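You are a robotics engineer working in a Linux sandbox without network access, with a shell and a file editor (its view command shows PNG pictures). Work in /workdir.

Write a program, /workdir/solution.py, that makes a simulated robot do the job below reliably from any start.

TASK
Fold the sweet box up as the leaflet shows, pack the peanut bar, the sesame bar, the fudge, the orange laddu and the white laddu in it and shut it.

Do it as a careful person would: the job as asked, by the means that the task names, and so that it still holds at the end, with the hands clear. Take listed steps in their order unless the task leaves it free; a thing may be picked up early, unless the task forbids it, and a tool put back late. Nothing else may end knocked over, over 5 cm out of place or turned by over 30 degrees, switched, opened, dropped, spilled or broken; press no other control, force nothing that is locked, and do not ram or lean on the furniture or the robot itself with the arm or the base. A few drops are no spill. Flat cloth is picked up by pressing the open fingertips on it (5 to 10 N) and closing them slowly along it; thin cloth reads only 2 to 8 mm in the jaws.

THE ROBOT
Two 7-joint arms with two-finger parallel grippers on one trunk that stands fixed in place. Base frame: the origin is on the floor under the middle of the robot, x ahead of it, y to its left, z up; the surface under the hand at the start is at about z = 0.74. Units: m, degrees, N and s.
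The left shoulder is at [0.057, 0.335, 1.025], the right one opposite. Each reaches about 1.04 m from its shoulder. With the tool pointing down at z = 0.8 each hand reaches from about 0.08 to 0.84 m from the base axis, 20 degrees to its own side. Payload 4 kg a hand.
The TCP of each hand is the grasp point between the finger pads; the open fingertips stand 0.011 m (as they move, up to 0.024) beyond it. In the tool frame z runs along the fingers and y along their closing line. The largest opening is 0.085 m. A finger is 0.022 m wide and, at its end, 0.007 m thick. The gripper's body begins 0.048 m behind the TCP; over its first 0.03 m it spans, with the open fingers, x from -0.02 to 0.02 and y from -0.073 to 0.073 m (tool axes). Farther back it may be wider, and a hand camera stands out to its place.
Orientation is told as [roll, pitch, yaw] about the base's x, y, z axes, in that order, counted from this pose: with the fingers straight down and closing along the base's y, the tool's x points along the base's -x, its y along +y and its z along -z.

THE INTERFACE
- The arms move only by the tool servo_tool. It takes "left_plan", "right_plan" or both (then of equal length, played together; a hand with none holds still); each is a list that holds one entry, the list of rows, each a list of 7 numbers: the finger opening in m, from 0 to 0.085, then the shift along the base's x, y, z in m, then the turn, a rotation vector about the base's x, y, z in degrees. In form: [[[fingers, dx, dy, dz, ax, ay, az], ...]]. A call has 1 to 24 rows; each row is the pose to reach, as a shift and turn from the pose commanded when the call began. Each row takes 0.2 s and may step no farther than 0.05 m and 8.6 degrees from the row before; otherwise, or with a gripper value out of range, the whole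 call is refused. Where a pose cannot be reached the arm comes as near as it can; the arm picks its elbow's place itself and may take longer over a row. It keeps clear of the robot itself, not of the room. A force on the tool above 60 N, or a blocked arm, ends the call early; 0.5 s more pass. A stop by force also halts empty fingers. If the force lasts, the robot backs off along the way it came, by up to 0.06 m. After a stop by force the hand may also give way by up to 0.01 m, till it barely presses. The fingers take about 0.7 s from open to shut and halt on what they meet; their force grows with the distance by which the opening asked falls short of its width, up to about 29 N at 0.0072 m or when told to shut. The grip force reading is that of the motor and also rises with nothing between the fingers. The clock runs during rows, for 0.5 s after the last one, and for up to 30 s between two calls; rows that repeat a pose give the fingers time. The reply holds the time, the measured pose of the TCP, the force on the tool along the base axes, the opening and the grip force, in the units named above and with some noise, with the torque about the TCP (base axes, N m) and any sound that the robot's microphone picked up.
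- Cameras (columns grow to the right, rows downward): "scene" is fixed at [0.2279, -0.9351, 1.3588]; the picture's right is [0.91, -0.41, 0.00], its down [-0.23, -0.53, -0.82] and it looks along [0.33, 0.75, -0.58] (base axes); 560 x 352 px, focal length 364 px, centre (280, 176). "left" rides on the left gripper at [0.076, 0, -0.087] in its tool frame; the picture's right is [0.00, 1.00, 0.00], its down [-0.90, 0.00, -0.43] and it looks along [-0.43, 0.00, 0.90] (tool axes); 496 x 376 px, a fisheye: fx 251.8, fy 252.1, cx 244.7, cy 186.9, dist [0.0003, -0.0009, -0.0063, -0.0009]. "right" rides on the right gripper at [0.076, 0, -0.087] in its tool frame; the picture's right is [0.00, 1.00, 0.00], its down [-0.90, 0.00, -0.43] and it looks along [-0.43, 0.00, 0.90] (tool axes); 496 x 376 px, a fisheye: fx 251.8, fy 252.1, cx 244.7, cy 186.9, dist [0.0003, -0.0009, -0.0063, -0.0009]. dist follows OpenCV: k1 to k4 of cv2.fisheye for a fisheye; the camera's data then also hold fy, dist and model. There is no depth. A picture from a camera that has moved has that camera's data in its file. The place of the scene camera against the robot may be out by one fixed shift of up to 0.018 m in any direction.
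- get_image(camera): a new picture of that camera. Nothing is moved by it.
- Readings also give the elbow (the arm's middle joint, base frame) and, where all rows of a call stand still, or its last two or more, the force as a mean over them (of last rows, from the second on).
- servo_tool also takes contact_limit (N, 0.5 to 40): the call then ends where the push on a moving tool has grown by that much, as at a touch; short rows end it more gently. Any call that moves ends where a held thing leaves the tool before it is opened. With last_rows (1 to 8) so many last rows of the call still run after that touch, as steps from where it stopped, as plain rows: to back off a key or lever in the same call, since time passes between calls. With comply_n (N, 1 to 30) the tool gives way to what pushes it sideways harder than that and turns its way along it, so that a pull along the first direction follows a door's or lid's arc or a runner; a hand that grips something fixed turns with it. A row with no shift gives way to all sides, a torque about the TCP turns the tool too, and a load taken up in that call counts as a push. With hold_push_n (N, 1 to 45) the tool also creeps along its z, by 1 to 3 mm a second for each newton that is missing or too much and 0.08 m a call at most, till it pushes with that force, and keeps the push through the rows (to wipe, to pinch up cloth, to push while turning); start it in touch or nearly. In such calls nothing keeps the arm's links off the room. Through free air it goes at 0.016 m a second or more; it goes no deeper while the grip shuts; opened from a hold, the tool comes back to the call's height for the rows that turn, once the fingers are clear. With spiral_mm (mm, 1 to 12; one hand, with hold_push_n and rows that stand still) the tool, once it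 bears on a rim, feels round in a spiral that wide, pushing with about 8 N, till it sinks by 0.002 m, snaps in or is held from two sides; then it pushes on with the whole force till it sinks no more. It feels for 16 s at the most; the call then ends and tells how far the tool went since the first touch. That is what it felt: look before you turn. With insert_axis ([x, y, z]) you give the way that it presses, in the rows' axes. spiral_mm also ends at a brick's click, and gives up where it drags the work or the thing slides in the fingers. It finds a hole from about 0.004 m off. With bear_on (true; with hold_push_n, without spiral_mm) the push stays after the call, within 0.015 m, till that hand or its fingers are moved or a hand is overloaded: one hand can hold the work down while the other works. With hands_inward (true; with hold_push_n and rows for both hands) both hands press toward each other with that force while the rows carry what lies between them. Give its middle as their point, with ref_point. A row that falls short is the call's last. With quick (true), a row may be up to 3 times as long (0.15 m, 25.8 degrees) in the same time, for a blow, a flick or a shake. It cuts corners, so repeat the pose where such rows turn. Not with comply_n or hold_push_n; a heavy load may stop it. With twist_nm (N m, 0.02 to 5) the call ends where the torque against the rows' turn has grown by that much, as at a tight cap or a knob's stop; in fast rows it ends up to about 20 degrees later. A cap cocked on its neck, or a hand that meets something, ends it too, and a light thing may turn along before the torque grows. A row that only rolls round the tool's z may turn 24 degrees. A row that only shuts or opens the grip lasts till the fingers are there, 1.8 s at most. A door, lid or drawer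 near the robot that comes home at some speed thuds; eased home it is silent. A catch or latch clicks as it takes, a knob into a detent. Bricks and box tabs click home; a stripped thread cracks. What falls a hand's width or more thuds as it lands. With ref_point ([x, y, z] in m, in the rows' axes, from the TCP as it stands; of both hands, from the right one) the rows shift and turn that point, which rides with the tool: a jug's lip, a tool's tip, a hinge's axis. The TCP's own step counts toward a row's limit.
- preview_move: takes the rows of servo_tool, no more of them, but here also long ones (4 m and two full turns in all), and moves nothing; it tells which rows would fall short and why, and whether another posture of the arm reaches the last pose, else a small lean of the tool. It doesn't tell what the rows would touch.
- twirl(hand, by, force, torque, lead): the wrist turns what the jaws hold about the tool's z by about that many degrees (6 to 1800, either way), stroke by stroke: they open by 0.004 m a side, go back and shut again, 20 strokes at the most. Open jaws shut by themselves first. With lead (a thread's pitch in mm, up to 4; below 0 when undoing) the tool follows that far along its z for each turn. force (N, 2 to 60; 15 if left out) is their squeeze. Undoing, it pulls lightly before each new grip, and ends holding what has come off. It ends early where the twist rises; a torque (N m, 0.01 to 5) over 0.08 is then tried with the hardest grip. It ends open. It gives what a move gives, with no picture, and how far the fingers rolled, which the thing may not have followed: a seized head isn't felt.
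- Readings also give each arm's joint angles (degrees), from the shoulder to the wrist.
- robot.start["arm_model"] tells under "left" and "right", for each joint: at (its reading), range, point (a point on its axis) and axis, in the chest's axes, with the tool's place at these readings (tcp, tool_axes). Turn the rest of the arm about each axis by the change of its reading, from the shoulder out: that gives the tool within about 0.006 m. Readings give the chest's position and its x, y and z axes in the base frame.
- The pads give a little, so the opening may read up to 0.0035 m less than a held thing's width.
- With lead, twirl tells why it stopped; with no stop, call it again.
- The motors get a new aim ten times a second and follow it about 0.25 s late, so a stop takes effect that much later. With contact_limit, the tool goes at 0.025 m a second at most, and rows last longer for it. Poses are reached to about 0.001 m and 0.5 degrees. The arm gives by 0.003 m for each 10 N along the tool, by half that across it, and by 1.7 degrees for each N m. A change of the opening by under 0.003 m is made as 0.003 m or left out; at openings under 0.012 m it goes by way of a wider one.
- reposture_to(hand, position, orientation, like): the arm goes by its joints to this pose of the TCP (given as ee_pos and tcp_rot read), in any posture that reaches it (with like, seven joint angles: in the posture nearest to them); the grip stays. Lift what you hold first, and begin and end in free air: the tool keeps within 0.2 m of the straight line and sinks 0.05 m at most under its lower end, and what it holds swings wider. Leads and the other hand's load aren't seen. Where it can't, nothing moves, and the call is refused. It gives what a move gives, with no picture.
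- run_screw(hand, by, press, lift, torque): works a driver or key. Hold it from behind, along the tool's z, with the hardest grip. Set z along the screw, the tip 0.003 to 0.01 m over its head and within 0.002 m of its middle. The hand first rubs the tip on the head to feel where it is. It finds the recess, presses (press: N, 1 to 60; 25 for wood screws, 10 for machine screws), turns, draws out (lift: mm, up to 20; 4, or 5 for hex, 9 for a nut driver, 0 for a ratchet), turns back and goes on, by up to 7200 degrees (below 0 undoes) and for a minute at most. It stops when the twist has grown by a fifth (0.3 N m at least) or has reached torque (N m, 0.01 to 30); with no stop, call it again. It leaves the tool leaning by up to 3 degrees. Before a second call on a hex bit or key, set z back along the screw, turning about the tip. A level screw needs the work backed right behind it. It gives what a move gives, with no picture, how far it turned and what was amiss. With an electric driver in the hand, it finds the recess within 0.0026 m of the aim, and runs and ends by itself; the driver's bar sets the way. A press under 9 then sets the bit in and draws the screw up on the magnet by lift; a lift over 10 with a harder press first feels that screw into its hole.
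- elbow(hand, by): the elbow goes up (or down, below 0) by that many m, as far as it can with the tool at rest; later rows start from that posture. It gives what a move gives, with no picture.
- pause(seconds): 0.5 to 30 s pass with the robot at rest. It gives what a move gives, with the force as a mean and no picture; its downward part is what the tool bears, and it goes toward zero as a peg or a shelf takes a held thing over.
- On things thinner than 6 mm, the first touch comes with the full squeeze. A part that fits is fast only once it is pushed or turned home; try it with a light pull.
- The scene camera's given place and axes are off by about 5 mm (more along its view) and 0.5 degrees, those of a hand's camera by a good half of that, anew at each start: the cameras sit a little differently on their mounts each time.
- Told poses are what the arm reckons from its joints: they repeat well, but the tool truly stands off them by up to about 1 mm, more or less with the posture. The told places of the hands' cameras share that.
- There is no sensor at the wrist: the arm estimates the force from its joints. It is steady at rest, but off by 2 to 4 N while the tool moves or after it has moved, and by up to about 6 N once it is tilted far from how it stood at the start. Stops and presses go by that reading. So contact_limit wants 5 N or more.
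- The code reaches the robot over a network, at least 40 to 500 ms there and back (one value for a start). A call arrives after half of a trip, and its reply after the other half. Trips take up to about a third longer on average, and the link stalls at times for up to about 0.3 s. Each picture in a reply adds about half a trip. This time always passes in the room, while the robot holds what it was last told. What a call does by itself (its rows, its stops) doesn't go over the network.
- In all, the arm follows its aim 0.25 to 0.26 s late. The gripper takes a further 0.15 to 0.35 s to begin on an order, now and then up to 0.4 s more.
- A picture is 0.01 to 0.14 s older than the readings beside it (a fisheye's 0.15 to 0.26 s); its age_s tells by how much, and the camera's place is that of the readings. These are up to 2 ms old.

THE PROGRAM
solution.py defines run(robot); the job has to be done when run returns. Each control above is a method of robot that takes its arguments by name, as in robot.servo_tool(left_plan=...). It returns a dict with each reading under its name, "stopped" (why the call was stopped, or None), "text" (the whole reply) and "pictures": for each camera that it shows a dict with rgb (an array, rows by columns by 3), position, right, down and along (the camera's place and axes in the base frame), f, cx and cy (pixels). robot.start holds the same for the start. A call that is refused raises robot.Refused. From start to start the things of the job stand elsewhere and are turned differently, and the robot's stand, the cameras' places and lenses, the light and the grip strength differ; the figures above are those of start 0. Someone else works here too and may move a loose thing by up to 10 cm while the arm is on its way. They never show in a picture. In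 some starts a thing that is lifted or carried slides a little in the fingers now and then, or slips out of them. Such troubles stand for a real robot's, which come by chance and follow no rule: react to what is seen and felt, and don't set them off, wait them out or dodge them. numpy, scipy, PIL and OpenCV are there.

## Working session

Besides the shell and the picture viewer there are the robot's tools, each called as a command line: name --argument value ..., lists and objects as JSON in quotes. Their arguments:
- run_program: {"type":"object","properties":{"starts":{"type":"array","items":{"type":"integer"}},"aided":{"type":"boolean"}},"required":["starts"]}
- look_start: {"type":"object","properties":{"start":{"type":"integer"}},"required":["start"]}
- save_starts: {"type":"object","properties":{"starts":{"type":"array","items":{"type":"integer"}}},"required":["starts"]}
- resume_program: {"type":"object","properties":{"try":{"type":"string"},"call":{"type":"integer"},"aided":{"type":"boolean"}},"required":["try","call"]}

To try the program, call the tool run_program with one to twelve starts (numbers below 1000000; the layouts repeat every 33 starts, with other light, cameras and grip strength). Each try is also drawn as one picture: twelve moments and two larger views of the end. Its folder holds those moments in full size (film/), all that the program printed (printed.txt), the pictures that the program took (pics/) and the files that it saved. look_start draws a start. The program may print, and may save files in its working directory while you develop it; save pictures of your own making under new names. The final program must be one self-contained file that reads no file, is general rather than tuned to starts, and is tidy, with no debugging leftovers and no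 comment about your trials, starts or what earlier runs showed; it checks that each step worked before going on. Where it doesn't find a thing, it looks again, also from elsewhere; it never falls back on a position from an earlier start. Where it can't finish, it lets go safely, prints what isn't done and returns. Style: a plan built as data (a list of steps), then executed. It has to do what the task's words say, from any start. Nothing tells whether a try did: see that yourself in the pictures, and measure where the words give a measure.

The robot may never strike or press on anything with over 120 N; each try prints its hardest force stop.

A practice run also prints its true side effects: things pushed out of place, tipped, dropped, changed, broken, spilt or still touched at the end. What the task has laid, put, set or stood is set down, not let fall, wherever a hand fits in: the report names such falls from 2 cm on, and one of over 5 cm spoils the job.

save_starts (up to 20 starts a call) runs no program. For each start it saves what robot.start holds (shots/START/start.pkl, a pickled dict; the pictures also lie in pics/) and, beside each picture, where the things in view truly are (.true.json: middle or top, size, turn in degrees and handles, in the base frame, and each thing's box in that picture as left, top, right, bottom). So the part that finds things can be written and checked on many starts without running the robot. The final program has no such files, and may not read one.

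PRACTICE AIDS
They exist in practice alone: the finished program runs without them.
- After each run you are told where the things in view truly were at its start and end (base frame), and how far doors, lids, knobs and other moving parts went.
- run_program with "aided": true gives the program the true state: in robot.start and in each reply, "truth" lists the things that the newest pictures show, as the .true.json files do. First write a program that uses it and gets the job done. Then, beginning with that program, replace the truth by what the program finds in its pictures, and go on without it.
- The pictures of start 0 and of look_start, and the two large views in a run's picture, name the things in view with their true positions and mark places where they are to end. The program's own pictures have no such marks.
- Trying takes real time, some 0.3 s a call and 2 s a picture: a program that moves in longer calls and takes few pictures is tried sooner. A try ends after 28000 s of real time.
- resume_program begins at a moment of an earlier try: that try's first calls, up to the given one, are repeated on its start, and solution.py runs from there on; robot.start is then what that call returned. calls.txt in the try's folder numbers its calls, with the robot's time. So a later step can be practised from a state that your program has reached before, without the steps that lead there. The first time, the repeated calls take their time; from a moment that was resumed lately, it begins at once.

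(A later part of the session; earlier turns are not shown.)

run_program --starts '[6,11,27,28,13,30,14,15,17,18]' --aided true

```text
start 6: the program ran to its end; ended at 675 s after 372 calls; force stops 0; side effects: none; picture: runs/070_start6/film.png
truly, at the start (base frame, m): sweet box middle [0.632, -0.28, 0.741], turned 166.0 degrees; peanut bar middle [0.779, 0.12, 0.75], turned -14.0 degrees; sweet box inside top [0.632, -0.281, 0.743], turned 166.0 degrees; sesame bar middle [0.544, 0.156, 0.75], turned 136.0 degrees; fudge middle [0.58, -0.016, 0.751], turned -50.0 degrees; orange laddu middle [0.454, -0.078, 0.756], turned -30.0 degrees; white laddu middle [0.71, 0.001, 0.756], turned -29.0 degrees; sweet box right side middle [0.518, -0.252, 0.741], turned to 0.0 degrees (shut 90.0, open 0.0); sweet box right front ear middle [0.548, -0.133, 0.741], turned to -0.0 degrees (shut 90.0, open 0.0); sweet box right back ear middle [0.489, -0.37, 0.741], turned to 0.0 degrees (shut 90.0, open 0.0); sweet box front wall middle [0.661, -0.161, 0.741], turned to -0.0 degrees (shut 90.0, open 0.0); sweet box wall top middle [0.668, -0.133, 0.741], turned to -0.0 degrees (shut 90.0, open 0.0); sweet box inner wall middle [0.675, -0.105, 0.741], turned to 0.0 degrees (shut 90.0, open 0.0); sweet box back wall middle [0.603, -0.398, 0.741], turned to -0.0 degrees (shut 90.0, open 0.0); sweet box right lid wing middle [0.47, -0.49, 0.741], turned to 0.0 degrees (shut 90.0, open 0.0)
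truly, at the end (base frame, m): sweet box inside top [0.515, -0.158, 0.743], turned -180.0 degrees; sweet box wall top middle [0.515, -0.062, 0.793], turned to 80.1 degrees (shut 90.0, open 0.0); sweet box front wall middle [0.515, -0.059, 0.767], turned to 89.5 degrees (shut 90.0, open 0.0); sweet box inner wall middle [0.515, -0.066, 0.769], turned to 99.0 degrees (shut 90.0, open 0.0); sweet box lid flap middle [0.515, -0.07, 0.768], turned to 88.8 degrees (shut 90.0, open 0.0); sweet box back wall middle [0.516, -0.253, 0.767], turned to 89.7 degrees (shut 90.0, open 0.0); sweet box lid middle [0.515, -0.161, 0.791], turned to 91.4 degrees (shut 90.0, open 0.0); sweet box right lid wing middle [0.43, -0.159, 0.771], turned to 93.1 degrees (shut 90.0, open 0.0); sweet box right side middle [0.424, -0.157, 0.767], turned to 89.3 degrees (shut 90.0, open 0.0); sweet box left lid wing middle [0.602, -0.158, 0.771], turned to 90.3 degrees (shut 90.0, open 0.0); sweet box left side middle [0.607, -0.155, 0.767], turned to 89.3 degrees (shut 90.0, open 0.0)
truly, parts that move: sweet box right side turns from 90 (shut) to 0 (open) degrees: 0 at the start, 0 to 161.5 on the way, 89.3 at the end; sweet box right front ear turns from 90 (shut) to 0 (open) degrees: -0 at the start, -78.9 to 133.1 on the way, 89.6 at the end; sweet box right back ear turns from 90 (shut) to 0 (open) degrees: 0 at the start, -78.9 to 172 on the way, 89.6 at the end; sweet box front wall turns from 90 (shut) to 0 (open) degrees: -0 at the start, -0 to 91.8 on the way, 89.5 at the end; sweet box wall top turns from 90 (shut) to 0 (open) degrees: -0 at the start, -0 to 82.7 on the way, 80.1 at the end; sweet box inner wall turns from 90 (shut) to 0 (open) degrees: 0 at the start, 0 to 110.8 on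 the way, 99 at the end; sweet box back wall turns from 90 (shut) to 0 (open) degrees: -0 at the start, -0.9 to 90.5 on the way, 89.7 at the end; sweet box right lid wing turns from 90 (shut) to 0 (open) degrees: 0 at the start, 0 to 172 on the way, 93.1 at the end

start 11: the program ran to its end; ended at 552 s after 344 calls; force stops 0; side effects: none; picture: runs/070_start11/film.png
truly, at the start (base frame, m): sweet box middle [0.61, -0.193, 0.741], turned 147.0 degrees; peanut bar middle [0.835, 0.095, 0.75], turned 15.0 degrees; sweet box inside top [0.609, -0.194, 0.743], turned 147.0 degrees; sesame bar middle [0.545, 0.177, 0.75], turned -168.0 degrees; fudge middle [0.545, 0.054, 0.751], turned -153.0 degrees; orange laddu middle [0.63, 0.093, 0.756], turned -47.0 degrees; white laddu middle [0.724, 0.192, 0.756], turned 73.0 degrees; sweet box back wall middle [0.544, -0.295, 0.741], turned to -0.0 degrees (shut 90.0, open 0.0); sweet box left back ear middle [0.642, -0.359, 0.741], turned to 0.0 degrees (shut 90.0, open 0.0); sweet box lid middle [0.48, -0.393, 0.741], turned to 0.0 degrees (shut 90.0, open 0.0); sweet box right back ear middle [0.446, -0.231, 0.741], turned to 0.0 degrees (shut 90.0, open 0.0); sweet box left lid wing middle [0.568, -0.455, 0.741], turned to 0.0 degrees (shut 90.0, open 0.0); sweet box left side middle [0.709, -0.257, 0.741], turned to 0.0 degrees (shut 90.0, open 0.0); sweet box right lid wing middle [0.388, -0.338, 0.741], turned to 0.0 degrees (shut 90.0, open 0.0); sweet box right side middle [0.512, -0.129, 0.741], turned to 0.0 degrees (shut 90.0, open 0.0); sweet box lid flap middle [0.418, -0.487, 0.741], turned to 0.0 degrees (shut 90.0, open 0.0)
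truly, at the end (base frame, m): sweet box inside top [0.523, -0.158, 0.743], turned 180.0 degrees; sweet box wall top middle [0.524, -0.062, 0.793], turned to 77.2 degrees (shut 90.0, open 0.0); sweet box front wall middle [0.524, -0.059, 0.767], turned to 89.6 degrees (shut 90.0, open 0.0); sweet box inner wall middle [0.524, -0.066, 0.769], turned to 101.8 degrees (shut 90.0, open 0.0); sweet box lid flap middle [0.524, -0.07, 0.768], turned to 88.4 degrees (shut 90.0, open 0.0); sweet box left front ear middle [0.586, -0.063, 0.767], turned to 89.6 degrees (shut 90.0, open 0.0); sweet box back wall middle [0.523, -0.253, 0.767], turned to 89.2 degrees (shut 90.0, open 0.0); sweet box lid middle [0.523, -0.161, 0.791], turned to 91.7 degrees (shut 90.0, open 0.0); sweet box right lid wing middle [0.436, -0.158, 0.771], turned to 90.1 degrees (shut 90.0, open 0.0); sweet box right side middle [0.432, -0.155, 0.767], turned to 89.3 degrees (shut 90.0, open 0.0); sweet box left lid wing middle [0.611, -0.159, 0.771], turned to 89.5 degrees (shut 90.0, open 0.0); sweet box left side middle [0.615, -0.156, 0.767], turned to 89.3 degrees (shut 90.0, open 0.0)
truly, parts that move: sweet box back wall turns from 90 (shut) to 0 (open) degrees: -0 at the start, -1.3 to 90.5 on the way, 89.2 at the end; sweet box left back ear turns from 90 (shut) to 0 (open) degrees: 0 at the start, -77.6 to 172 on the way, 89.6 at the end; sweet box lid turns from 90 (shut) to 0 (open) degrees: 0 at the start, -1.3 to 91.7 on the way, 91.7 at the end; sweet box right back ear turns from 90 (shut) to 0 (open) degrees: 0 at the start, -69.6 to 172 on the way, 89.6 at the end; sweet box left lid wing turns from 90 (shut) to 0 (open) degrees: 0 at the start, 0 to 172 on the way, 89.5 at the end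; sweet box left side turns from 90 (shut) to 0 (open) degrees: 0 at the start, 0 to 161 on the way, 89.3 at the end; sweet box right lid wing turns from 90 (shut) to 0 (open) degrees: 0 at the start, 0 to 167.2 on the way, 90.1 at the end; sweet box right side turns from 90 (shut) to 0 (open) degrees: 0 at the start, 0 to 159.6 on the way, 89.3 at the end

start 27: the program ran to its end; ended at 550 s after 357 calls; force stops 0; side effects: none; picture: runs/070_start27/film.png
truly, at the start (base frame, m): sweet box middle [0.573, -0.265, 0.741], turned 179.0 degrees; peanut bar middle [0.648, 0.063, 0.75], turned 45.0 degrees; sweet box inside top [0.573, -0.267, 0.743], turned 179.0 degrees; sesame bar middle [0.775, -0.005, 0.75], turned 148.0 degrees; fudge middle [0.547, 0.063, 0.751], turned 117.0 degrees; orange laddu middle [0.558, 0.239, 0.756], turned 4.0 degrees; white laddu middle [0.826, 0.159, 0.756], turned -86.0 degrees; sweet box right front ear middle [0.458, -0.14, 0.741], turned to -0.0 degrees (shut 90.0, open 0.0); sweet box right side middle [0.455, -0.263, 0.741], turned to 0.0 degrees (shut 90.0, open 0.0); sweet box front wall middle [0.575, -0.143, 0.741], turned to -0.0 degrees (shut 90.0, open 0.0); sweet box wall top middle [0.576, -0.114, 0.741], turned to -0.0 degrees (shut 90.0, open 0.0); sweet box inner wall middle [0.576, -0.086, 0.741], turned to 0.0 degrees (shut 90.0, open 0.0); sweet box right back ear middle [0.453, -0.385, 0.741], turned to 0.0 degrees (shut 90.0, open 0.0); sweet box left front ear middle [0.692, -0.145, 0.741], turned to -0.0 degrees (shut 90.0, open 0.0); sweet box left side middle [0.69, -0.268, 0.741], turned to 0.0 degrees (shut 90.0, open 0.0); sweet box back wall middle [0.57, -0.388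, 0.741], turned to -0.0 degrees (shut 90.0, open 0.0)
truly, at the end (base frame, m): sweet box inside top [0.517, -0.161, 0.743], turned 180.0 degrees; sweet box wall top middle [0.518, -0.066, 0.793], turned to 77.9 degrees (shut 90.0, open 0.0); sweet box front wall middle [0.518, -0.063, 0.767], turned to 89.6 degrees (shut 90.0, open 0.0); sweet box inner wall middle [0.518, -0.07, 0.769], turned to 101.1 degrees (shut 90.0, open 0.0); sweet box lid flap middle [0.518, -0.074, 0.768], turned to 87.6 degrees (shut 90.0, open 0.0); sweet box left front ear middle [0.58, -0.067, 0.767], turned to 89.6 degrees (shut 90.0, open 0.0); sweet box back wall middle [0.516, -0.257, 0.767], turned to 88.8 degrees (shut 90.0, open 0.0); sweet box lid middle [0.517, -0.166, 0.791], turned to 92.4 degrees (shut 90.0, open 0.0); sweet box right lid wing middle [0.432, -0.162, 0.771], turned to 94.4 degrees (shut 90.0, open 0.0); sweet box right side middle [0.425, -0.159, 0.767], turned to 89.4 degrees (shut 90.0, open 0.0); sweet box left lid wing middle [0.604, -0.163, 0.77], turned to 88.7 degrees (shut 90.0, open 0.0); sweet box left side middle [0.609, -0.16, 0.767], turned to 89.4 degrees (shut 90.0, open 0.0); leaflet middle [0.924, -0.293, 0.873], turned -81.0 degrees
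truly, parts that move: sweet box right front ear turns from 90 (shut) to 0 (open) degrees: -0 at the start, -78.9 to 132.9 on the way, 89.6 at the end; sweet box right side turns from 90 (shut) to 0 (open) degrees: 0 at the start, 0 to 161.6 on the way, 89.4 at the end; sweet box front wall turns from 90 (shut) to 0 (open) degrees: -0 at the start, -0 to 91.4 on the way, 89.6 at the end; sweet box wall top turns from 90 (shut) to 0 (open) degrees: -0 at the start, -0 to 81 on the way, 77.9 at the end; sweet box inner wall turns from 90 (shut) to 0 (open) degrees: 0 at the start, 0 to 121.2 on the way, 101.1 at the end; sweet box right back ear turns from 90 (shut) to 0 (open) degrees: 0 at the start, -78.9 to 172 on the way, 89.5 at the end; sweet box left front ear turns from 90 (shut) to 0 (open) degrees: -0 at the start, -77.9 to 132.9 on the way, 89.6 at the end; sweet box left side turns from 90 (shut) to 0 (open) degrees: 0 at the start, 0 to 161.1 on the way, 89.4 at the end

start 28: the program ran to its end; ended at 621 s after 368 calls; force stops 0; side effects: none; picture: runs/070_start28/film.png
truly, at the start (base frame, m): sweet box middle [0.578, -0.043, 0.741], turned -175.0 degrees; peanut bar middle [0.718, 0.148, 0.75], turned 42.0 degrees; sweet box inside top [0.578, -0.045, 0.743], turned -175.0 degrees; sesame bar middle [0.894, 0.159, 0.75], turned -14.0 degrees; fudge middle [0.773, 0.291, 0.751], turned 177.0 degrees; orange laddu middle [0.611, 0.351, 0.756], turned -93.0 degrees; white laddu middle [0.564, 0.218, 0.756], turned 1.0 degrees; sweet box right side middle [0.462, -0.054, 0.741], turned to 0.0 degrees (shut 90.0, open 0.0); sweet box right back ear middle [0.473, -0.176, 0.741], turned to 0.0 degrees (shut 90.0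, open 0.0); sweet box back wall middle [0.59, -0.165, 0.741], turned to -0.0 degrees (shut 90.0, open 0.0); sweet box right front ear middle [0.45, 0.068, 0.741], turned to -0.0 degrees (shut 90.0, open 0.0); sweet box right lid wing middle [0.495, -0.295, 0.741], turned to 0.0 degrees (shut 90.0, open 0.0); sweet box lid middle [0.601, -0.281, 0.741], turned to 0.0 degrees (shut 90.0, open 0.0); sweet box front wall middle [0.567, 0.078, 0.741], turned to -0.0 degrees (shut 90.0, open 0.0); sweet box wall top middle [0.564, 0.107, 0.741], turned to -0.0 degrees (shut 90.0, open 0.0); sweet box left side middle [0.695, -0.032, 0.741], turned to 0.0 degrees (shut 90.0, open 0.0)
truly, at the end (base frame, m): sweet box inside top [0.523, -0.159, 0.743], turned 179.0 degrees; sweet box wall top middle [0.525, -0.064, 0.793], turned to 78.4 degrees (shut 90.0, open 0.0); sweet box front wall middle [0.525, -0.061, 0.767], turned to 89.6 degrees (shut 90.0, open 0.0); sweet box inner wall middle [0.524, -0.068, 0.769], turned to 100.6 degrees (shut 90.0, open 0.0); sweet box lid flap middle [0.524, -0.071, 0.768], turned to 88.2 degrees (shut 90.0, open 0.0); sweet box back wall middle [0.521, -0.254, 0.767], turned to 89.2 degrees (shut 90.0, open 0.0); sweet box lid middle [0.523, -0.163, 0.791], turned to 91.9 degrees (shut 90.0, open 0.0); sweet box right lid wing middle [0.437, -0.158, 0.771], turned to 94.5 degrees (shut 90.0, open 0.0); sweet box right side middle [0.431, -0.156, 0.767], turned to 89.3 degrees (shut 90.0, open 0.0); sweet box left lid wing middle [0.61, -0.161, 0.77], turned to 89.3 degrees (shut 90.0, open 0.0); sweet box left side middle [0.615, -0.159, 0.767], turned to 89.3 degrees (shut 90.0, open 0.0); leaflet middle [0.913, -0.148, 0.873],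 turned -104.0 degrees
truly, parts that move: sweet box right side turns from 90 (shut) to 0 (open) degrees: 0 at the start, 0 to 161.7 on the way, 89.3 at the end; sweet box right back ear turns from 90 (shut) to 0 (open) degrees: 0 at the start, -78.9 to 172 on the way, 89.6 at the end; sweet box back wall turns from 90 (shut) to 0 (open) degrees: -0 at the start, -1.5 to 90.5 on the way, 89.2 at the end; sweet box right front ear turns from 90 (shut) to 0 (open) degrees: -0 at the start, -78.9 to 133 on the way, 89.6 at the end; sweet box right lid wing turns from 90 (shut) to 0 (open) degrees: 0 at the start, 0 to 172 on the way, 94.5 at the end; sweet box lid turns from 90 (shut) to 0 (open) degrees: 0 at the start, -1.2 to 91.9 on the way, 91.9 at the end; sweet box front wall turns from 90 (shut) to 0 (open) degrees: -0 at the start, -0 to 91.5 on the way, 89.6 at the end; sweet box wall top turns from 90 (shut) to 0 (open) degrees: -0 at the start, -0 to 81.5 on the way, 78.4 at the end

start 13: the program ran to its end; ended at 716 s after 452 calls; force stops 0; side effects: none; picture: runs/070_start13/film.png
truly, at the start (base frame, m): sweet box middle [0.7, -0.206, 0.741], turned 159.0 degrees; peanut bar middle [0.737, 0.055, 0.75], turned 90.0 degrees; sweet box inside top [0.7, -0.207, 0.743], turned 159.0 degrees; sesame bar middle [0.658, 0.149, 0.75], turned -75.0 degrees; fudge middle [0.598, 0.008, 0.751], turned -83.0 degrees; orange laddu middle [0.742, 0.242, 0.756], turned -30.0 degrees; white laddu middle [0.516, -0.055, 0.756], turned 72.0 degrees; sweet box right back ear middle [0.548, -0.279, 0.741], turned to 0.0 degrees (shut 90.0, open 0.0); sweet box right side middle [0.59, -0.165, 0.741], turned to 0.0 degrees (shut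 90.0, open 0.0); sweet box right lid wing middle [0.515, -0.396, 0.741], turned to 0.0 degrees (shut 90.0, open 0.0); sweet box back wall middle [0.657, -0.32, 0.741], turned to -0.0 degrees (shut 90.0, open 0.0); sweet box lid middle [0.616, -0.43, 0.741], turned to 0.0 degrees (shut 90.0, open 0.0); sweet box right front ear middle [0.634, -0.05, 0.741], turned to -0.0 degrees (shut 90.0, open 0.0); sweet box front wall middle [0.743, -0.091, 0.741], turned to -0.0 degrees (shut 90.0, open 0.0); sweet box left back ear middle [0.767, -0.361, 0.741], turned to 0.0 degrees (shut 90.0, open 0.0); sweet box lid flap middle [0.577, -0.535, 0.741], turned to 0.0 degrees (shut 90.0, open 0.0)
truly, at the end (base frame, m): sweet box middle [0.57, -0.098, 0.741], turned 179.0 degrees; peanut bar middle [0.601, -0.133, 0.753], turned -1.0 degrees; sweet box inside top [0.57, -0.099, 0.743], turned 179.0 degrees; sesame bar middle [0.542, -0.135, 0.753], turned -179.0 degrees; fudge middle [0.573, -0.047, 0.754], turned 179.0 degrees; orange laddu middle [0.518, -0.053, 0.759], turned -32.0 degrees; white laddu middle [0.49, 0.122, 0.756], turned 76.0 degrees; sweet box lid flap middle [0.567, -0.413, 0.861], turned to 45.2 degrees (shut 90.0, open 0.0); sweet box left lid wing middle [0.655, -0.319, 0.823], turned to 89.2 degrees (shut 90.0, open 0.0); sweet box right lid wing middle [0.481, -0.317, 0.823], turned to 90.1 degrees (shut 90.0, open 0.0); sweet box lid middle [0.568, -0.323, 0.803], turned to -1.1 degrees (shut 90.0, open 0.0); sweet box wall top middle [0.571, -0.004, 0.793], turned to 77.6 degrees (shut 90.0, open 0.0); sweet box left front ear middle [0.634, -0.005, 0.768], turned to 89.6 degrees (shut 90.0, open 0.0); sweet box front wall middle [0.571, -0.001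, 0.767], turned to 89.6 degrees (shut 90.0, open 0.0); sweet box inner wall middle [0.571, -0.008, 0.769], turned to 101.4 degrees (shut 90.0, open 0.0); sweet box back wall middle [0.569, -0.217, 0.753], turned to 26.2 degrees (shut 90.0, open 0.0)
truly, parts that move: sweet box right back ear turns from 90 (shut) to 0 (open) degrees: 0 at the start, -78.8 to 172 on the way, 89 at the end; sweet box right side turns from 90 (shut) to 0 (open) degrees: 0 at the start, 0 to 161.3 on the way, 88.6 at the end; sweet box right lid wing turns from 90 (shut) to 0 (open) degrees: 0 at the start, 0 to 167.6 on the way, 90.1 at the end; sweet box back wall turns from 90 (shut) to 0 (open) degrees: -0 at the start, -0.8 to 26.3 on the way, 26.2 at the end; sweet box lid turns from 90 (shut) to 0 (open) degrees: 0 at the start, -1.1 to 10.3 on the way, -1.1 at the end; sweet box right front ear turns from 90 (shut) to 0 (open) degrees: -0 at the start, -78.8 to 133.7 on the way, 89.6 at the end; sweet box front wall turns from 90 (shut) to 0 (open) degrees: -0 at the start, -0 to 91.8 on the way, 89.6 at the end; sweet box left back ear turns from 90 (shut) to 0 (open) degrees: 0 at the start, -74.6 to 172 on the way, 89 at the end

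start 30: the program ran to its end; ended at 621 s after 336 calls; force stops 0; side effects: none; picture: runs/070_start30/film.png
truly, at the start (base frame, m): sweet box middle [0.605, -0.137, 0.741], turned -176.0 degrees; peanut bar middle [0.722, 0.238, 0.75], turned -105.0 degrees; sweet box inside top [0.605, -0.139, 0.743], turned -176.0 degrees; sesame bar middle [0.848, 0.177, 0.75], turned 112.0 degrees; fudge middle [0.585, 0.223, 0.751], turned 12.0 degrees; orange laddu middle [0.558, 0.139, 0.756], turned 113.0 degrees; white laddu middle [0.678, 0.141, 0.756], turned -75.0 degrees; sweet box right side middle [0.488, -0.146, 0.741], turned to 0.0 degrees (shut 90.0, open 0.0); sweet box right back ear middle [0.498, -0.267, 0.741], turned to 0.0 degrees (shut 90.0, open 0.0); sweet box right front ear middle [0.479, -0.024, 0.741], turned to -0.0 degrees (shut 90.0, open 0.0); sweet box back wall middle [0.614, -0.259, 0.741], turned to -0.0 degrees (shut 90.0, open 0.0); sweet box front wall middle [0.596, -0.015, 0.741], turned to -0.0 degrees (shut 90.0, open 0.0); sweet box wall top middle [0.594, 0.014, 0.741], turned to -0.0 degrees (shut 90.0, open 0.0); sweet box right lid wing middle [0.516, -0.387, 0.741], turned to 0.0 degrees (shut 90.0, open 0.0); sweet box inner wall middle [0.592, 0.042, 0.741], turned to 0.0 degrees (shut 90.0, open 0.0); sweet box lid middle [0.623, -0.376, 0.741], turned to 0.0 degrees (shut 90.0, open 0.0)
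truly, at the end (base frame, m): sweet box inside top [0.57, -0.104, 0.743], turned 179.0 degrees; sweet box wall top middle [0.572, -0.008, 0.793], turned to 84.2 degrees (shut 90.0, open 0.0); sweet box front wall middle [0.572, -0.005, 0.767], turned to 89.5 degrees (shut 90.0, open 0.0); sweet box inner wall middle [0.572, -0.012, 0.768], turned to 94.9 degrees (shut 90.0, open 0.0); sweet box lid flap middle [0.572, -0.017, 0.769], turned to 86.9 degrees (shut 90.0, open 0.0); sweet box back wall middle [0.568, -0.199, 0.767], turned to 87.8 degrees (shut 90.0, open 0.0); sweet box lid middle [0.57, -0.109, 0.791], turned to 92.9 degrees (shut 90.0, open 0.0); sweet box right lid wing middle [0.484, -0.104, 0.771], turned to 93.0 degrees (shut 90.0, open 0.0); sweet box right side middle [0.478, -0.1, 0.767], turned to 89.4 degrees (shut 90.0, open 0.0); sweet box left lid wing middle [0.657, -0.107, 0.771], turned to 90.6 degrees (shut 90.0, open 0.0); sweet box left side middle [0.662, -0.103, 0.767], turned to 89.4 degrees (shut 90.0, open 0.0); leaflet middle [0.964, -0.255, 0.873], turned -93.0 degrees
truly, parts that move: sweet box right side turns from 90 (shut) to 0 (open) degrees: 0 at the start, 0 to 161.3 on the way, 89.4 at the end; sweet box right back ear turns from 90 (shut) to 0 (open) degrees: 0 at the start, -78.8 to 172 on the way, 89.9 at the end; sweet box right front ear turns from 90 (shut) to 0 (open) degrees: -0 at the start, -78.8 to 133.8 on the way, 89.6 at the end; sweet box back wall turns from 90 (shut) to 0 (open) degrees: -0 at the start, -1.4 to 90.5 on the way, 87.8 at the end; sweet box front wall turns from 90 (shut) to 0 (open) degrees: -0 at the start, -0 to 91.4 on the way, 89.5 at the end; sweet box wall top turns from 90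 (shut) to 0 (open) degrees: -0 at the start, -0 to 97.4 on the way, 84.2 at the end; sweet box right lid wing turns from 90 (shut) to 0 (open) degrees: 0 at the start, 0 to 172 on the way, 93 at the end; sweet box inner wall turns from 90 (shut) to 0 (open) degrees: 0 at the start, 0 to 109.3 on the way, 94.9 at the end

start 14: the program ran to its end; ended at 540 s after 349 calls; force stops 0; side effects: none; picture: runs/070_start14/film.png
truly, at the start (base frame, m): sweet box middle [0.555, -0.199, 0.741], turned 166.0 degrees; peanut bar middle [0.788, 0.193, 0.75], turned 167.0 degrees; sweet box inside top [0.555, -0.2, 0.743], turned 166.0 degrees; sesame bar middle [0.486, 0.15, 0.75], turned -178.0 degrees; fudge middle [0.663, 0.147, 0.751], turned 1.0 degrees; orange laddu middle [0.654, 0.063, 0.756], turned 148.0 degrees; white laddu middle [0.575, 0.159, 0.756], turned -80.0 degrees; sweet box front wall middle [0.584, -0.08, 0.741], turned to -0.0 degrees (shut 90.0, open 0.0); sweet box right side middle [0.441, -0.171, 0.741], turned to -0.0 degrees (shut 90.0, open 0.0); sweet box right front ear middle [0.47, -0.052, 0.741], turned to -0.0 degrees (shut 90.0, open 0.0); sweet box wall top middle [0.591, -0.052, 0.741], turned to -0.0 degrees (shut 90.0, open 0.0); sweet box inner wall middle [0.598, -0.024, 0.741], turned to -0.0 degrees (shut 90.0, open 0.0); sweet box left side middle [0.669, -0.227, 0.741], turned to 0.0 degrees (shut 90.0, open 0.0); sweet box left front ear middle [0.698, -0.108, 0.741], turned to -0.0 degrees (shut 90.0, open 0.0); sweet box back wall middle [0.526, -0.318, 0.741], turned to -0.0 degrees (shut 90.0, open 0.0); sweet box right back ear middle [0.412, -0.289, 0.741], turned to 0.0 degrees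 (shut 90.0, open 0.0)
truly, at the end (base frame, m): sweet box inside top [0.516, -0.164, 0.743], turned 180.0 degrees; sweet box wall top middle [0.517, -0.069, 0.793], turned to 78.1 degrees (shut 90.0, open 0.0); sweet box front wall middle [0.517, -0.066, 0.767], turned to 89.6 degrees (shut 90.0, open 0.0); sweet box inner wall middle [0.517, -0.073, 0.769], turned to 100.9 degrees (shut 90.0, open 0.0); sweet box lid flap middle [0.517, -0.077, 0.769], turned to 88.2 degrees (shut 90.0, open 0.0); sweet box back wall middle [0.516, -0.26, 0.767], turned to 89.0 degrees (shut 90.0, open 0.0); sweet box lid middle [0.516, -0.168, 0.791], turned to 91.9 degrees (shut 90.0, open 0.0); sweet box right lid wing middle [0.429, -0.165, 0.771], turned to 89.7 degrees (shut 90.0, open 0.0); sweet box right side middle [0.425, -0.162, 0.767], turned to 89.3 degrees (shut 90.0, open 0.0); sweet box left lid wing middle [0.604, -0.166, 0.771], turned to 88.9 degrees (shut 90.0, open 0.0); sweet box left side middle [0.608, -0.163, 0.767], turned to 89.3 degrees (shut 90.0, open 0.0); leaflet middle [0.909, -0.18, 0.873], turned -98.0 degrees
truly, parts that move: sweet box front wall turns from 90 (shut) to 0 (open) degrees: -0 at the start, -0 to 92 on the way, 89.6 at the end; sweet box right side turns from 90 (shut) to 0 (open) degrees: -0 at the start, -0 to 161.5 on the way, 89.3 at the end; sweet box right front ear turns from 90 (shut) to 0 (open) degrees: -0 at the start, -78.9 to 132.7 on the way, 89.6 at the end; sweet box wall top turns from 90 (shut) to 0 (open) degrees: -0 at the start, -0 to 81 on the way, 78.1 at the end; sweet box inner wall turns from 90 (shut) to 0 (open) degrees: -0 at the start, -0 to 122 on the way, 100.9 at the end; sweet box left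 side turns from 90 (shut) to 0 (open) degrees: 0 at the start, 0 to 160.5 on the way, 89.3 at the end; sweet box left front ear turns from 90 (shut) to 0 (open) degrees: -0 at the start, -74.7 to 133 on the way, 89.6 at the end; sweet box back wall turns from 90 (shut) to 0 (open) degrees: -0 at the start, -1.2 to 90.5 on the way, 89 at the end

start 15: the program ran to its end; ended at 526 s after 330 calls; force stops 0; side effects: none; picture: runs/070_start15/film.png
truly, at the start (base frame, m): sweet box middle [0.565, -0.124, 0.741], turned 167.0 degrees; peanut bar middle [0.622, 0.189, 0.75], turned 13.0 degrees; sweet box inside top [0.565, -0.126, 0.743], turned 167.0 degrees; sesame bar middle [0.734, 0.282, 0.75], turned 45.0 degrees; fudge middle [0.511, 0.165, 0.751], turned -131.0 degrees; orange laddu middle [0.751, 0.032, 0.756], turned -104.0 degrees; white laddu middle [0.734, 0.182, 0.756], turned 123.0 degrees; sweet box right front ear middle [0.479, 0.022, 0.741], turned to -0.0 degrees (shut 90.0, open 0.0); sweet box inner wall middle [0.606, 0.05, 0.741], turned to 0.0 degrees (shut 90.0, open 0.0); sweet box wall top middle [0.6, 0.023, 0.741], turned to -0.0 degrees (shut 90.0, open 0.0); sweet box front wall middle [0.593, -0.005, 0.741], turned to -0.0 degrees (shut 90.0, open 0.0); sweet box right back ear middle [0.423, -0.216, 0.741], turned to 0.0 degrees (shut 90.0, open 0.0); sweet box right side middle [0.451, -0.097, 0.741], turned to 0.0 degrees (shut 90.0, open 0.0); sweet box back wall middle [0.537, -0.243, 0.741], turned to -0.0 degrees (shut 90.0, open 0.0); sweet box right lid wing middle [0.405, -0.336, 0.741], turned to 0.0 degrees (shut 90.0, open 0.0); sweet box lid middle [0.51, -0.357, 0.741], turned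 to 0.0 degrees (shut 90.0, open 0.0)
truly, at the end (base frame, m): sweet box inside top [0.517, -0.16, 0.743], turned 180.0 degrees; sweet box wall top middle [0.518, -0.065, 0.793], turned to 77.9 degrees (shut 90.0, open 0.0); sweet box front wall middle [0.518, -0.062, 0.767], turned to 89.6 degrees (shut 90.0, open 0.0); sweet box inner wall middle [0.518, -0.069, 0.769], turned to 101.1 degrees (shut 90.0, open 0.0); sweet box lid flap middle [0.518, -0.073, 0.768], turned to 86.4 degrees (shut 90.0, open 0.0); sweet box back wall middle [0.517, -0.256, 0.767], turned to 87.6 degrees (shut 90.0, open 0.0); sweet box lid middle [0.517, -0.165, 0.791], turned to 93.4 degrees (shut 90.0, open 0.0); sweet box right lid wing middle [0.43, -0.162, 0.771], turned to 90.0 degrees (shut 90.0, open 0.0); sweet box right side middle [0.426, -0.158, 0.767], turned to 89.4 degrees (shut 90.0, open 0.0); sweet box left lid wing middle [0.605, -0.163, 0.771], turned to 89.1 degrees (shut 90.0, open 0.0); sweet box left side middle [0.609, -0.159, 0.767], turned to 89.4 degrees (shut 90.0, open 0.0)
truly, parts that move: sweet box right front ear turns from 90 (shut) to 0 (open) degrees: -0 at the start, -78.9 to 133.6 on the way, 89.6 at the end; sweet box inner wall turns from 90 (shut) to 0 (open) degrees: 0 at the start, 0 to 121.5 on the way, 101.1 at the end; sweet box wall top turns from 90 (shut) to 0 (open) degrees: -0 at the start, -0 to 80.2 on the way, 77.9 at the end; sweet box front wall turns from 90 (shut) to 0 (open) degrees: -0 at the start, -0 to 91.7 on the way, 89.6 at the end; sweet box right back ear turns from 90 (shut) to 0 (open) degrees: 0 at the start, -78.9 to 172 on the way, 89.8 at the end; sweet box right side turns from 90 (shut) to 0 (open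) degrees: 0 at the start, 0 to 161.4 on the way, 89.4 at the end; sweet box back wall turns from 90 (shut) to 0 (open) degrees: -0 at the start, -0.9 to 90.5 on the way, 87.6 at the end; sweet box right lid wing turns from 90 (shut) to 0 (open) degrees: 0 at the start, 0 to 168.2 on the way, 90 at the end

start 17: the program ran to its end; ended at 656 s after 359 calls; force stops 0; side effects: none; picture: runs/070_start17/film.png
truly, at the start (base frame, m): sweet box middle [0.568, -0.217, 0.741], turned -159.0 degrees; peanut bar middle [0.634, 0.286, 0.75], turned -169.0 degrees; sweet box inside top [0.568, -0.218, 0.743], turned -159.0 degrees; sesame bar middle [0.444, 0.019, 0.75], turned -172.0 degrees; fudge middle [0.55, 0.127, 0.751], turned 9.0 degrees; orange laddu middle [0.57, 0.056, 0.756], turned 130.0 degrees; white laddu middle [0.436, 0.195, 0.756], turned -82.0 degrees; sweet box right front ear middle [0.414, -0.145, 0.741], turned to -0.0 degrees (shut 90.0, open 0.0); sweet box front wall middle [0.523, -0.103, 0.741], turned to -0.0 degrees (shut 90.0, open 0.0); sweet box right side middle [0.459, -0.26, 0.741], turned to 0.0 degrees (shut 90.0, open 0.0); sweet box wall top middle [0.512, -0.076, 0.741], turned to -0.0 degrees (shut 90.0, open 0.0); sweet box inner wall middle [0.502, -0.05, 0.741], turned to 0.0 degrees (shut 90.0, open 0.0); sweet box left front ear middle [0.632, -0.06, 0.741], turned to -0.0 degrees (shut 90.0, open 0.0); sweet box right back ear middle [0.503, -0.373, 0.741], turned to 0.0 degrees (shut 90.0, open 0.0); sweet box left side middle [0.677, -0.174, 0.741], turned to 0.0 degrees (shut 90.0, open 0.0); sweet box back wall middle [0.612, -0.331, 0.741], turned to -0.0 degrees (shut 90.0, open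 0.0)
truly, at the end (base frame, m): sweet box inside top [0.47, -0.206, 0.743], turned 180.0 degrees; sweet box wall top middle [0.47, -0.111, 0.793], turned to 77.0 degrees (shut 90.0, open 0.0); sweet box front wall middle [0.47, -0.107, 0.767], turned to 89.6 degrees (shut 90.0, open 0.0); sweet box inner wall middle [0.47, -0.115, 0.769], turned to 102.0 degrees (shut 90.0, open 0.0); sweet box lid flap middle [0.47, -0.118, 0.769], turned to 89.7 degrees (shut 90.0, open 0.0); sweet box back wall middle [0.469, -0.301, 0.767], turned to 90.3 degrees (shut 90.0, open 0.0); sweet box lid middle [0.47, -0.209, 0.791], turned to 90.6 degrees (shut 90.0, open 0.0); sweet box right lid wing middle [0.385, -0.206, 0.771], turned to 96.2 degrees (shut 90.0, open 0.0); sweet box right side middle [0.378, -0.204, 0.767], turned to 89.3 degrees (shut 90.0, open 0.0); sweet box left lid wing middle [0.556, -0.206, 0.771], turned to 90.4 degrees (shut 90.0, open 0.0); sweet box left side middle [0.561, -0.204, 0.767], turned to 89.3 degrees (shut 90.0, open 0.0)
truly, parts that move: sweet box right front ear turns from 90 (shut) to 0 (open) degrees: -0 at the start, -78.9 to 132.8 on the way, 89.6 at the end; sweet box front wall turns from 90 (shut) to 0 (open) degrees: -0 at the start, -0 to 91.4 on the way, 89.6 at the end; sweet box right side turns from 90 (shut) to 0 (open) degrees: 0 at the start, 0 to 161.6 on the way, 89.3 at the end; sweet box wall top turns from 90 (shut) to 0 (open) degrees: -0 at the start, -0 to 80.2 on the way, 77 at the end; sweet box inner wall turns from 90 (shut) to 0 (open) degrees: 0 at the start, 0 to 120.6 on the way, 102 at the end; sweet box left front ear turns from 90 (shut) to 0 (open) degrees: -0 at the start, -78.4 to 133.9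 on the way, 89.6 at the end; sweet box right back ear turns from 90 (shut) to 0 (open) degrees: 0 at the start, -78.9 to 172 on the way, 89.8 at the end; sweet box left side turns from 90 (shut) to 0 (open) degrees: 0 at the start, 0 to 161.2 on the way, 89.3 at the end

start 18: the program ran to its end; ended at 602 s after 345 calls; force stops 0; side effects: none; picture: runs/070_start18/film.png
truly, at the start (base frame, m): sweet box middle [0.576, -0.185, 0.741], turned 158.0 degrees; peanut bar middle [0.544, 0.265, 0.75], turned -28.0 degrees; sweet box inside top [0.576, -0.187, 0.743], turned 158.0 degrees; sesame bar middle [0.643, 0.257, 0.75], turned 90.0 degrees; fudge middle [0.513, 0.134, 0.751], turned 84.0 degrees; orange laddu middle [0.766, 0.126, 0.756], turned 126.0 degrees; white laddu middle [0.67, 0.107, 0.756], turned -13.0 degrees; sweet box right side middle [0.468, -0.141, 0.741], turned to 0.0 degrees (shut 90.0, open 0.0); sweet box right back ear middle [0.422, -0.254, 0.741], turned to 0.0 degrees (shut 90.0, open 0.0); sweet box back wall middle [0.53, -0.298, 0.741], turned to -0.0 degrees (shut 90.0, open 0.0); sweet box right front ear middle [0.514, -0.027, 0.741], turned to -0.0 degrees (shut 90.0, open 0.0); sweet box right lid wing middle [0.385, -0.369, 0.741], turned to 0.0 degrees (shut 90.0, open 0.0); sweet box front wall middle [0.622, -0.072, 0.741], turned to -0.0 degrees (shut 90.0, open 0.0); sweet box wall top middle [0.633, -0.045, 0.741], turned to -0.0 degrees (shut 90.0, open 0.0); sweet box lid middle [0.486, -0.407, 0.741], turned to 0.0 degrees (shut 90.0, open 0.0); sweet box inner wall middle [0.644, -0.019, 0.741], turned to -0.0 degrees (shut 90.0, open 0.0)
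truly, at the end (base frame, m): sweet box inside top [0.516, -0.161, 0.743], turned 180.0 degrees; sweet box wall top middle [0.517, -0.066, 0.793], turned to 89.1 degrees (shut 90.0, open 0.0); sweet box front wall middle [0.517, -0.062, 0.767], turned to 89.4 degrees (shut 90.0, open 0.0); sweet box inner wall middle [0.517, -0.069, 0.768], turned to 90.1 degrees (shut 90.0, open 0.0); sweet box lid flap middle [0.516, -0.073, 0.768], turned to 88.5 degrees (shut 90.0, open 0.0); sweet box back wall middle [0.515, -0.256, 0.767], turned to 89.4 degrees (shut 90.0, open 0.0); sweet box lid middle [0.516, -0.165, 0.791], turned to 91.6 degrees (shut 90.0, open 0.0); sweet box right lid wing middle [0.431, -0.161, 0.771], turned to 95.8 degrees (shut 90.0, open 0.0); sweet box right side middle [0.424, -0.159, 0.767], turned to 89.3 degrees (shut 90.0, open 0.0); sweet box left lid wing middle [0.603, -0.162, 0.771], turned to 89.6 degrees (shut 90.0, open 0.0); sweet box left side middle [0.608, -0.16, 0.767], turned to 89.3 degrees (shut 90.0, open 0.0)
truly, parts that move: sweet box right side turns from 90 (shut) to 0 (open) degrees: 0 at the start, 0 to 161.7 on the way, 89.3 at the end; sweet box right back ear turns from 90 (shut) to 0 (open) degrees: 0 at the start, -78.9 to 172 on the way, 89.6 at the end; sweet box back wall turns from 90 (shut) to 0 (open) degrees: -0 at the start, -1.2 to 90.5 on the way, 89.4 at the end; sweet box right front ear turns from 90 (shut) to 0 (open) degrees: -0 at the start, -78.9 to 132.9 on the way, 89.6 at the end; sweet box right lid wing turns from 90 (shut) to 0 (open) degrees: 0 at the start, 0 to 172 on the way, 95.8 at the end; sweet box front wall turns from 90 (shut) to 0 (open) degrees: -0 at the start, -0 to 91.7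 on the way, 89.4 at the end; sweet box wall top turns from 90 (shut) to 0 (open) degrees: -0 at the start, -0 to 92.3 on the way, 89.1 at the end; sweet box lid turns from 90 (shut) to 0 (open) degrees: 0 at the start, -1.1 to 91.6 on the way, 91.6 at the end
```

```bash
cd /workdir; for d in runs/070_*; do echo "== $d"; cat $d/printed.txt | head -20; done; ./lg 70 -q | grep -v "left the tool" | head -120
```

```text
== runs/070_start11
== runs/070_start13
== runs/070_start14
== runs/070_start15
== runs/070_start17
== runs/070_start18
== runs/070_start27
== runs/070_start28
== runs/070_start30
== runs/070_start6
03/13:03
## 070_start13
[0]!! reposture [-28.1, 34.2, -65.3, 84.9, 31.3, 80.9, 141.7] None
[0]!! reposture [-28.3, 34.2, -65.5, 84.9, 31.2, 80.8, 141.6] None
[22]XX 350 pack the white laddu: the white laddu isn't to be seen
[22]XX 383 pack the white laddu: the white laddu isn't to be seen
[22]XX 418 pack the white laddu: the white laddu isn't to be seen
[22]XX 450 pack the white laddu: the white laddu isn't to be seen
[22]XX FAILED
## 070_start14
[0]!! reposture [-28.1, 34.3, -65.5, 84.7, 31.2, 81.1, 141.6] None
[0]!! reposture [-28.3, 34.2, -65.1, 84.8, 30.7, 80.8, 142.1] None
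[23]== DONE t 540
## 070_start6
[0]!! reposture [-28.1, 34.2, -65.3, 84.8, 31.2, 80.9, 141.9] None
[0]!! reposture [-27.7, 33.9, -64.4, 84.6, 30.5, 80.8, 142.3] None
[23]== DONE t 674
## 070_start17
[0]!! reposture [-28.1, 34.2, -65.3, 84.9, 31.2, 80.8, 141.6] None
[0]!! reposture [-27.9, 34.4, -65.3, 84.5, 31.1, 81.3, 141.7] None
[23]== DONE t 655
## 070_start18
[0]!! reposture [-28.2, 34.2, -65.5, 85.0, 31.3, 80.8, 141.4] None
[0]!! reposture [-28.2, 34.3, -65.4, 84.7, 31.0, 81.0, 141.8] None
[23]== DONE t 601
## 070_start15
[0]!! reposture [-28.2, 34.2, -65.4, 84.8, 31.1, 80.9, 141.9] None
[0]!! reposture [-28.3, 34.2, -65.5, 85.0, 31.2, 80.7, 141.6] None
[23]== DONE t 525
## 070_start30
[0]!! reposture [-28.3, 34.4, -65.8, 84.8, 31.4, 81.0, 141.3] None
[0]!! reposture [-28.1, 34.4, -65.3, 84.5, 31.1, 81.2, 141.9] None
[23]== DONE t 620
## 070_start27
[0]!! reposture [-28.1, 34.3, -65.4, 84.8, 31.2, 81.0, 141.7] None
[0]!! reposture [-28.2, 34.3, -65.4, 84.8, 31.0, 80.9, 141.8] None
[23]== DONE t 550
## 070_start28
[0]!! reposture [-27.9, 34.3, -65.1, 84.6, 31.0, 81.2, 141.5] None
[0]!! reposture [-28.2, 34.2, -65.5, 84.9, 31.3, 80.9, 141.5] None
[19]!J 273 left 15 47 1 92 9 6 -11
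[23]== DONE t 621
## 070_start11
[0]!! reposture [-28.2, 34.2, -65.5, 85.0, 31.3, 80.9, 141.8] None
[0]!! reposture [-28.2, 34.0, -65.5, 84.9, 31.3, 80.8, 141.4] None
[23]== DONE t 552
```

```bash
cd /workdir && ./lg 070_start13 22 22 | head -70; ls runs/070_start13/pics | tail -70 | head -30
```

```text
03/13:03
## 070_start13
!! reposture [-28.1, 34.2, -65.3, 84.9, 31.3, 80.9, 141.7] None
!! reposture [-28.3, 34.2, -65.5, 84.9, 31.2, 80.8, 141.6] None
!! 138 stopped in row 11 (left hand): the held thing left the tool; the commanded pose is now the measured one
!! 145 heard: click, click
== 22 pack the white laddu (call 322, t 533)
V325 0.82 at [571.4 -97.5 -0.6] err [1.7 0.4 0.1]
S327
S329 white 0.85 e[0, 0]
S331 white 0.85 e[0, 0]
S333
S335 white 0.78 e[1, 0]
S338 white 0.78 e[1, 0]
S340
S342 white 0.79 e[1, 0]
S344 white 0.79 e[1, 0]
S346
S348 white 0.85 e[0, 0]
S350 white 0.85 e[0, 0]
XX 350 pack the white laddu: the white laddu isn't to be seen
V355 0.87 at [570.9 -98.2 -0.6] err [ 0.9 -0.5 0. ]
V355 0.87 at [570.9 -98.2 -0.6] err [ 0.9 -0.5 0. ]
V358 0.80 at [571.6 -97.5 -0.7] err [ 1.9 0.4 -0. ]
S360
S362 white 0.84 e[0, -1]
S364 white 0.84 e[0, -1]
S366
S368 white 0.80 e[1, 0]
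S371 white 0.80 e[1, 0]
S373
S375 white 0.85 e[0, 0]
S377 white 0.85 e[0, 0]
S379
S381 white 0.82 e[1, 0]
S383 white 0.82 e[1, 0]
XX 383 pack the white laddu: the white laddu isn't to be seen
V388 0.85 at [571.1 -98.2 -0.7] err [ 1.1 -0.5 -0.1]
V388 0.85 at [571.1 -98.2 -0.7] err [ 1.1 -0.5 -0.1]
V391 0.81 at [572. -97.2 -0.8] err [ 2.3 0.7 -0.1]
S393
S395 white 0.77 e[1, 0]
S398 white 0.77 e[1, 0]
S400
S402 white 0.80 e[1, 0]
S404 white 0.80 e[1, 0]
S406
S408 white 0.82 e[0, 0]
S412 white 0.82 e[0, 0]
S414
S416 white 0.83 e[1, 0]
S418 white 0.83 e[1, 0]
XX 418 pack the white laddu: the white laddu isn't to be seen
V423 0.88 at [571.1 -98. -0.7] err [ 1.1 -0.4 -0.1]
V423 0.88 at [571.1 -98.1 -0.7] err [ 1.1 -0.4 -0.1]
V426 0.81 at [571.9 -97.2 -0.7] err [ 2.2 0.7 -0. ]
S428
S430 white 0.82 e[1, -1]
S432 white 0.82 e[1, -1]
S434
S436 white 0.78 e[1, 0]
S438 white 0.78 e[1, 0]
S440
S442 white 0.82 e[1, 0]
S444 white 0.82 e[1, 0]
S446
S448 white 0.83 e[0, 0]
S450 white 0.83 e[0, 0]
XX 450 pack the white laddu: the white laddu isn't to be seen
XX FAILED
431_scene.json
431_scene.png
434_left.json
434_left.png
435_right.json
435_right.png
437_left.json
437_left.png
438_right.json
438_right.png
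440_left.json
440_left.png
442_left.json
442_left.png
445_left.json
445_left.png
447_left.json
447_left.png
449_left.json
449_left.png
451_left.json
451_left.png
453_left.json
453_left.png
456_left.json
456_left.png
460_left.json
460_left.png
462_left.json
462_left.png
```

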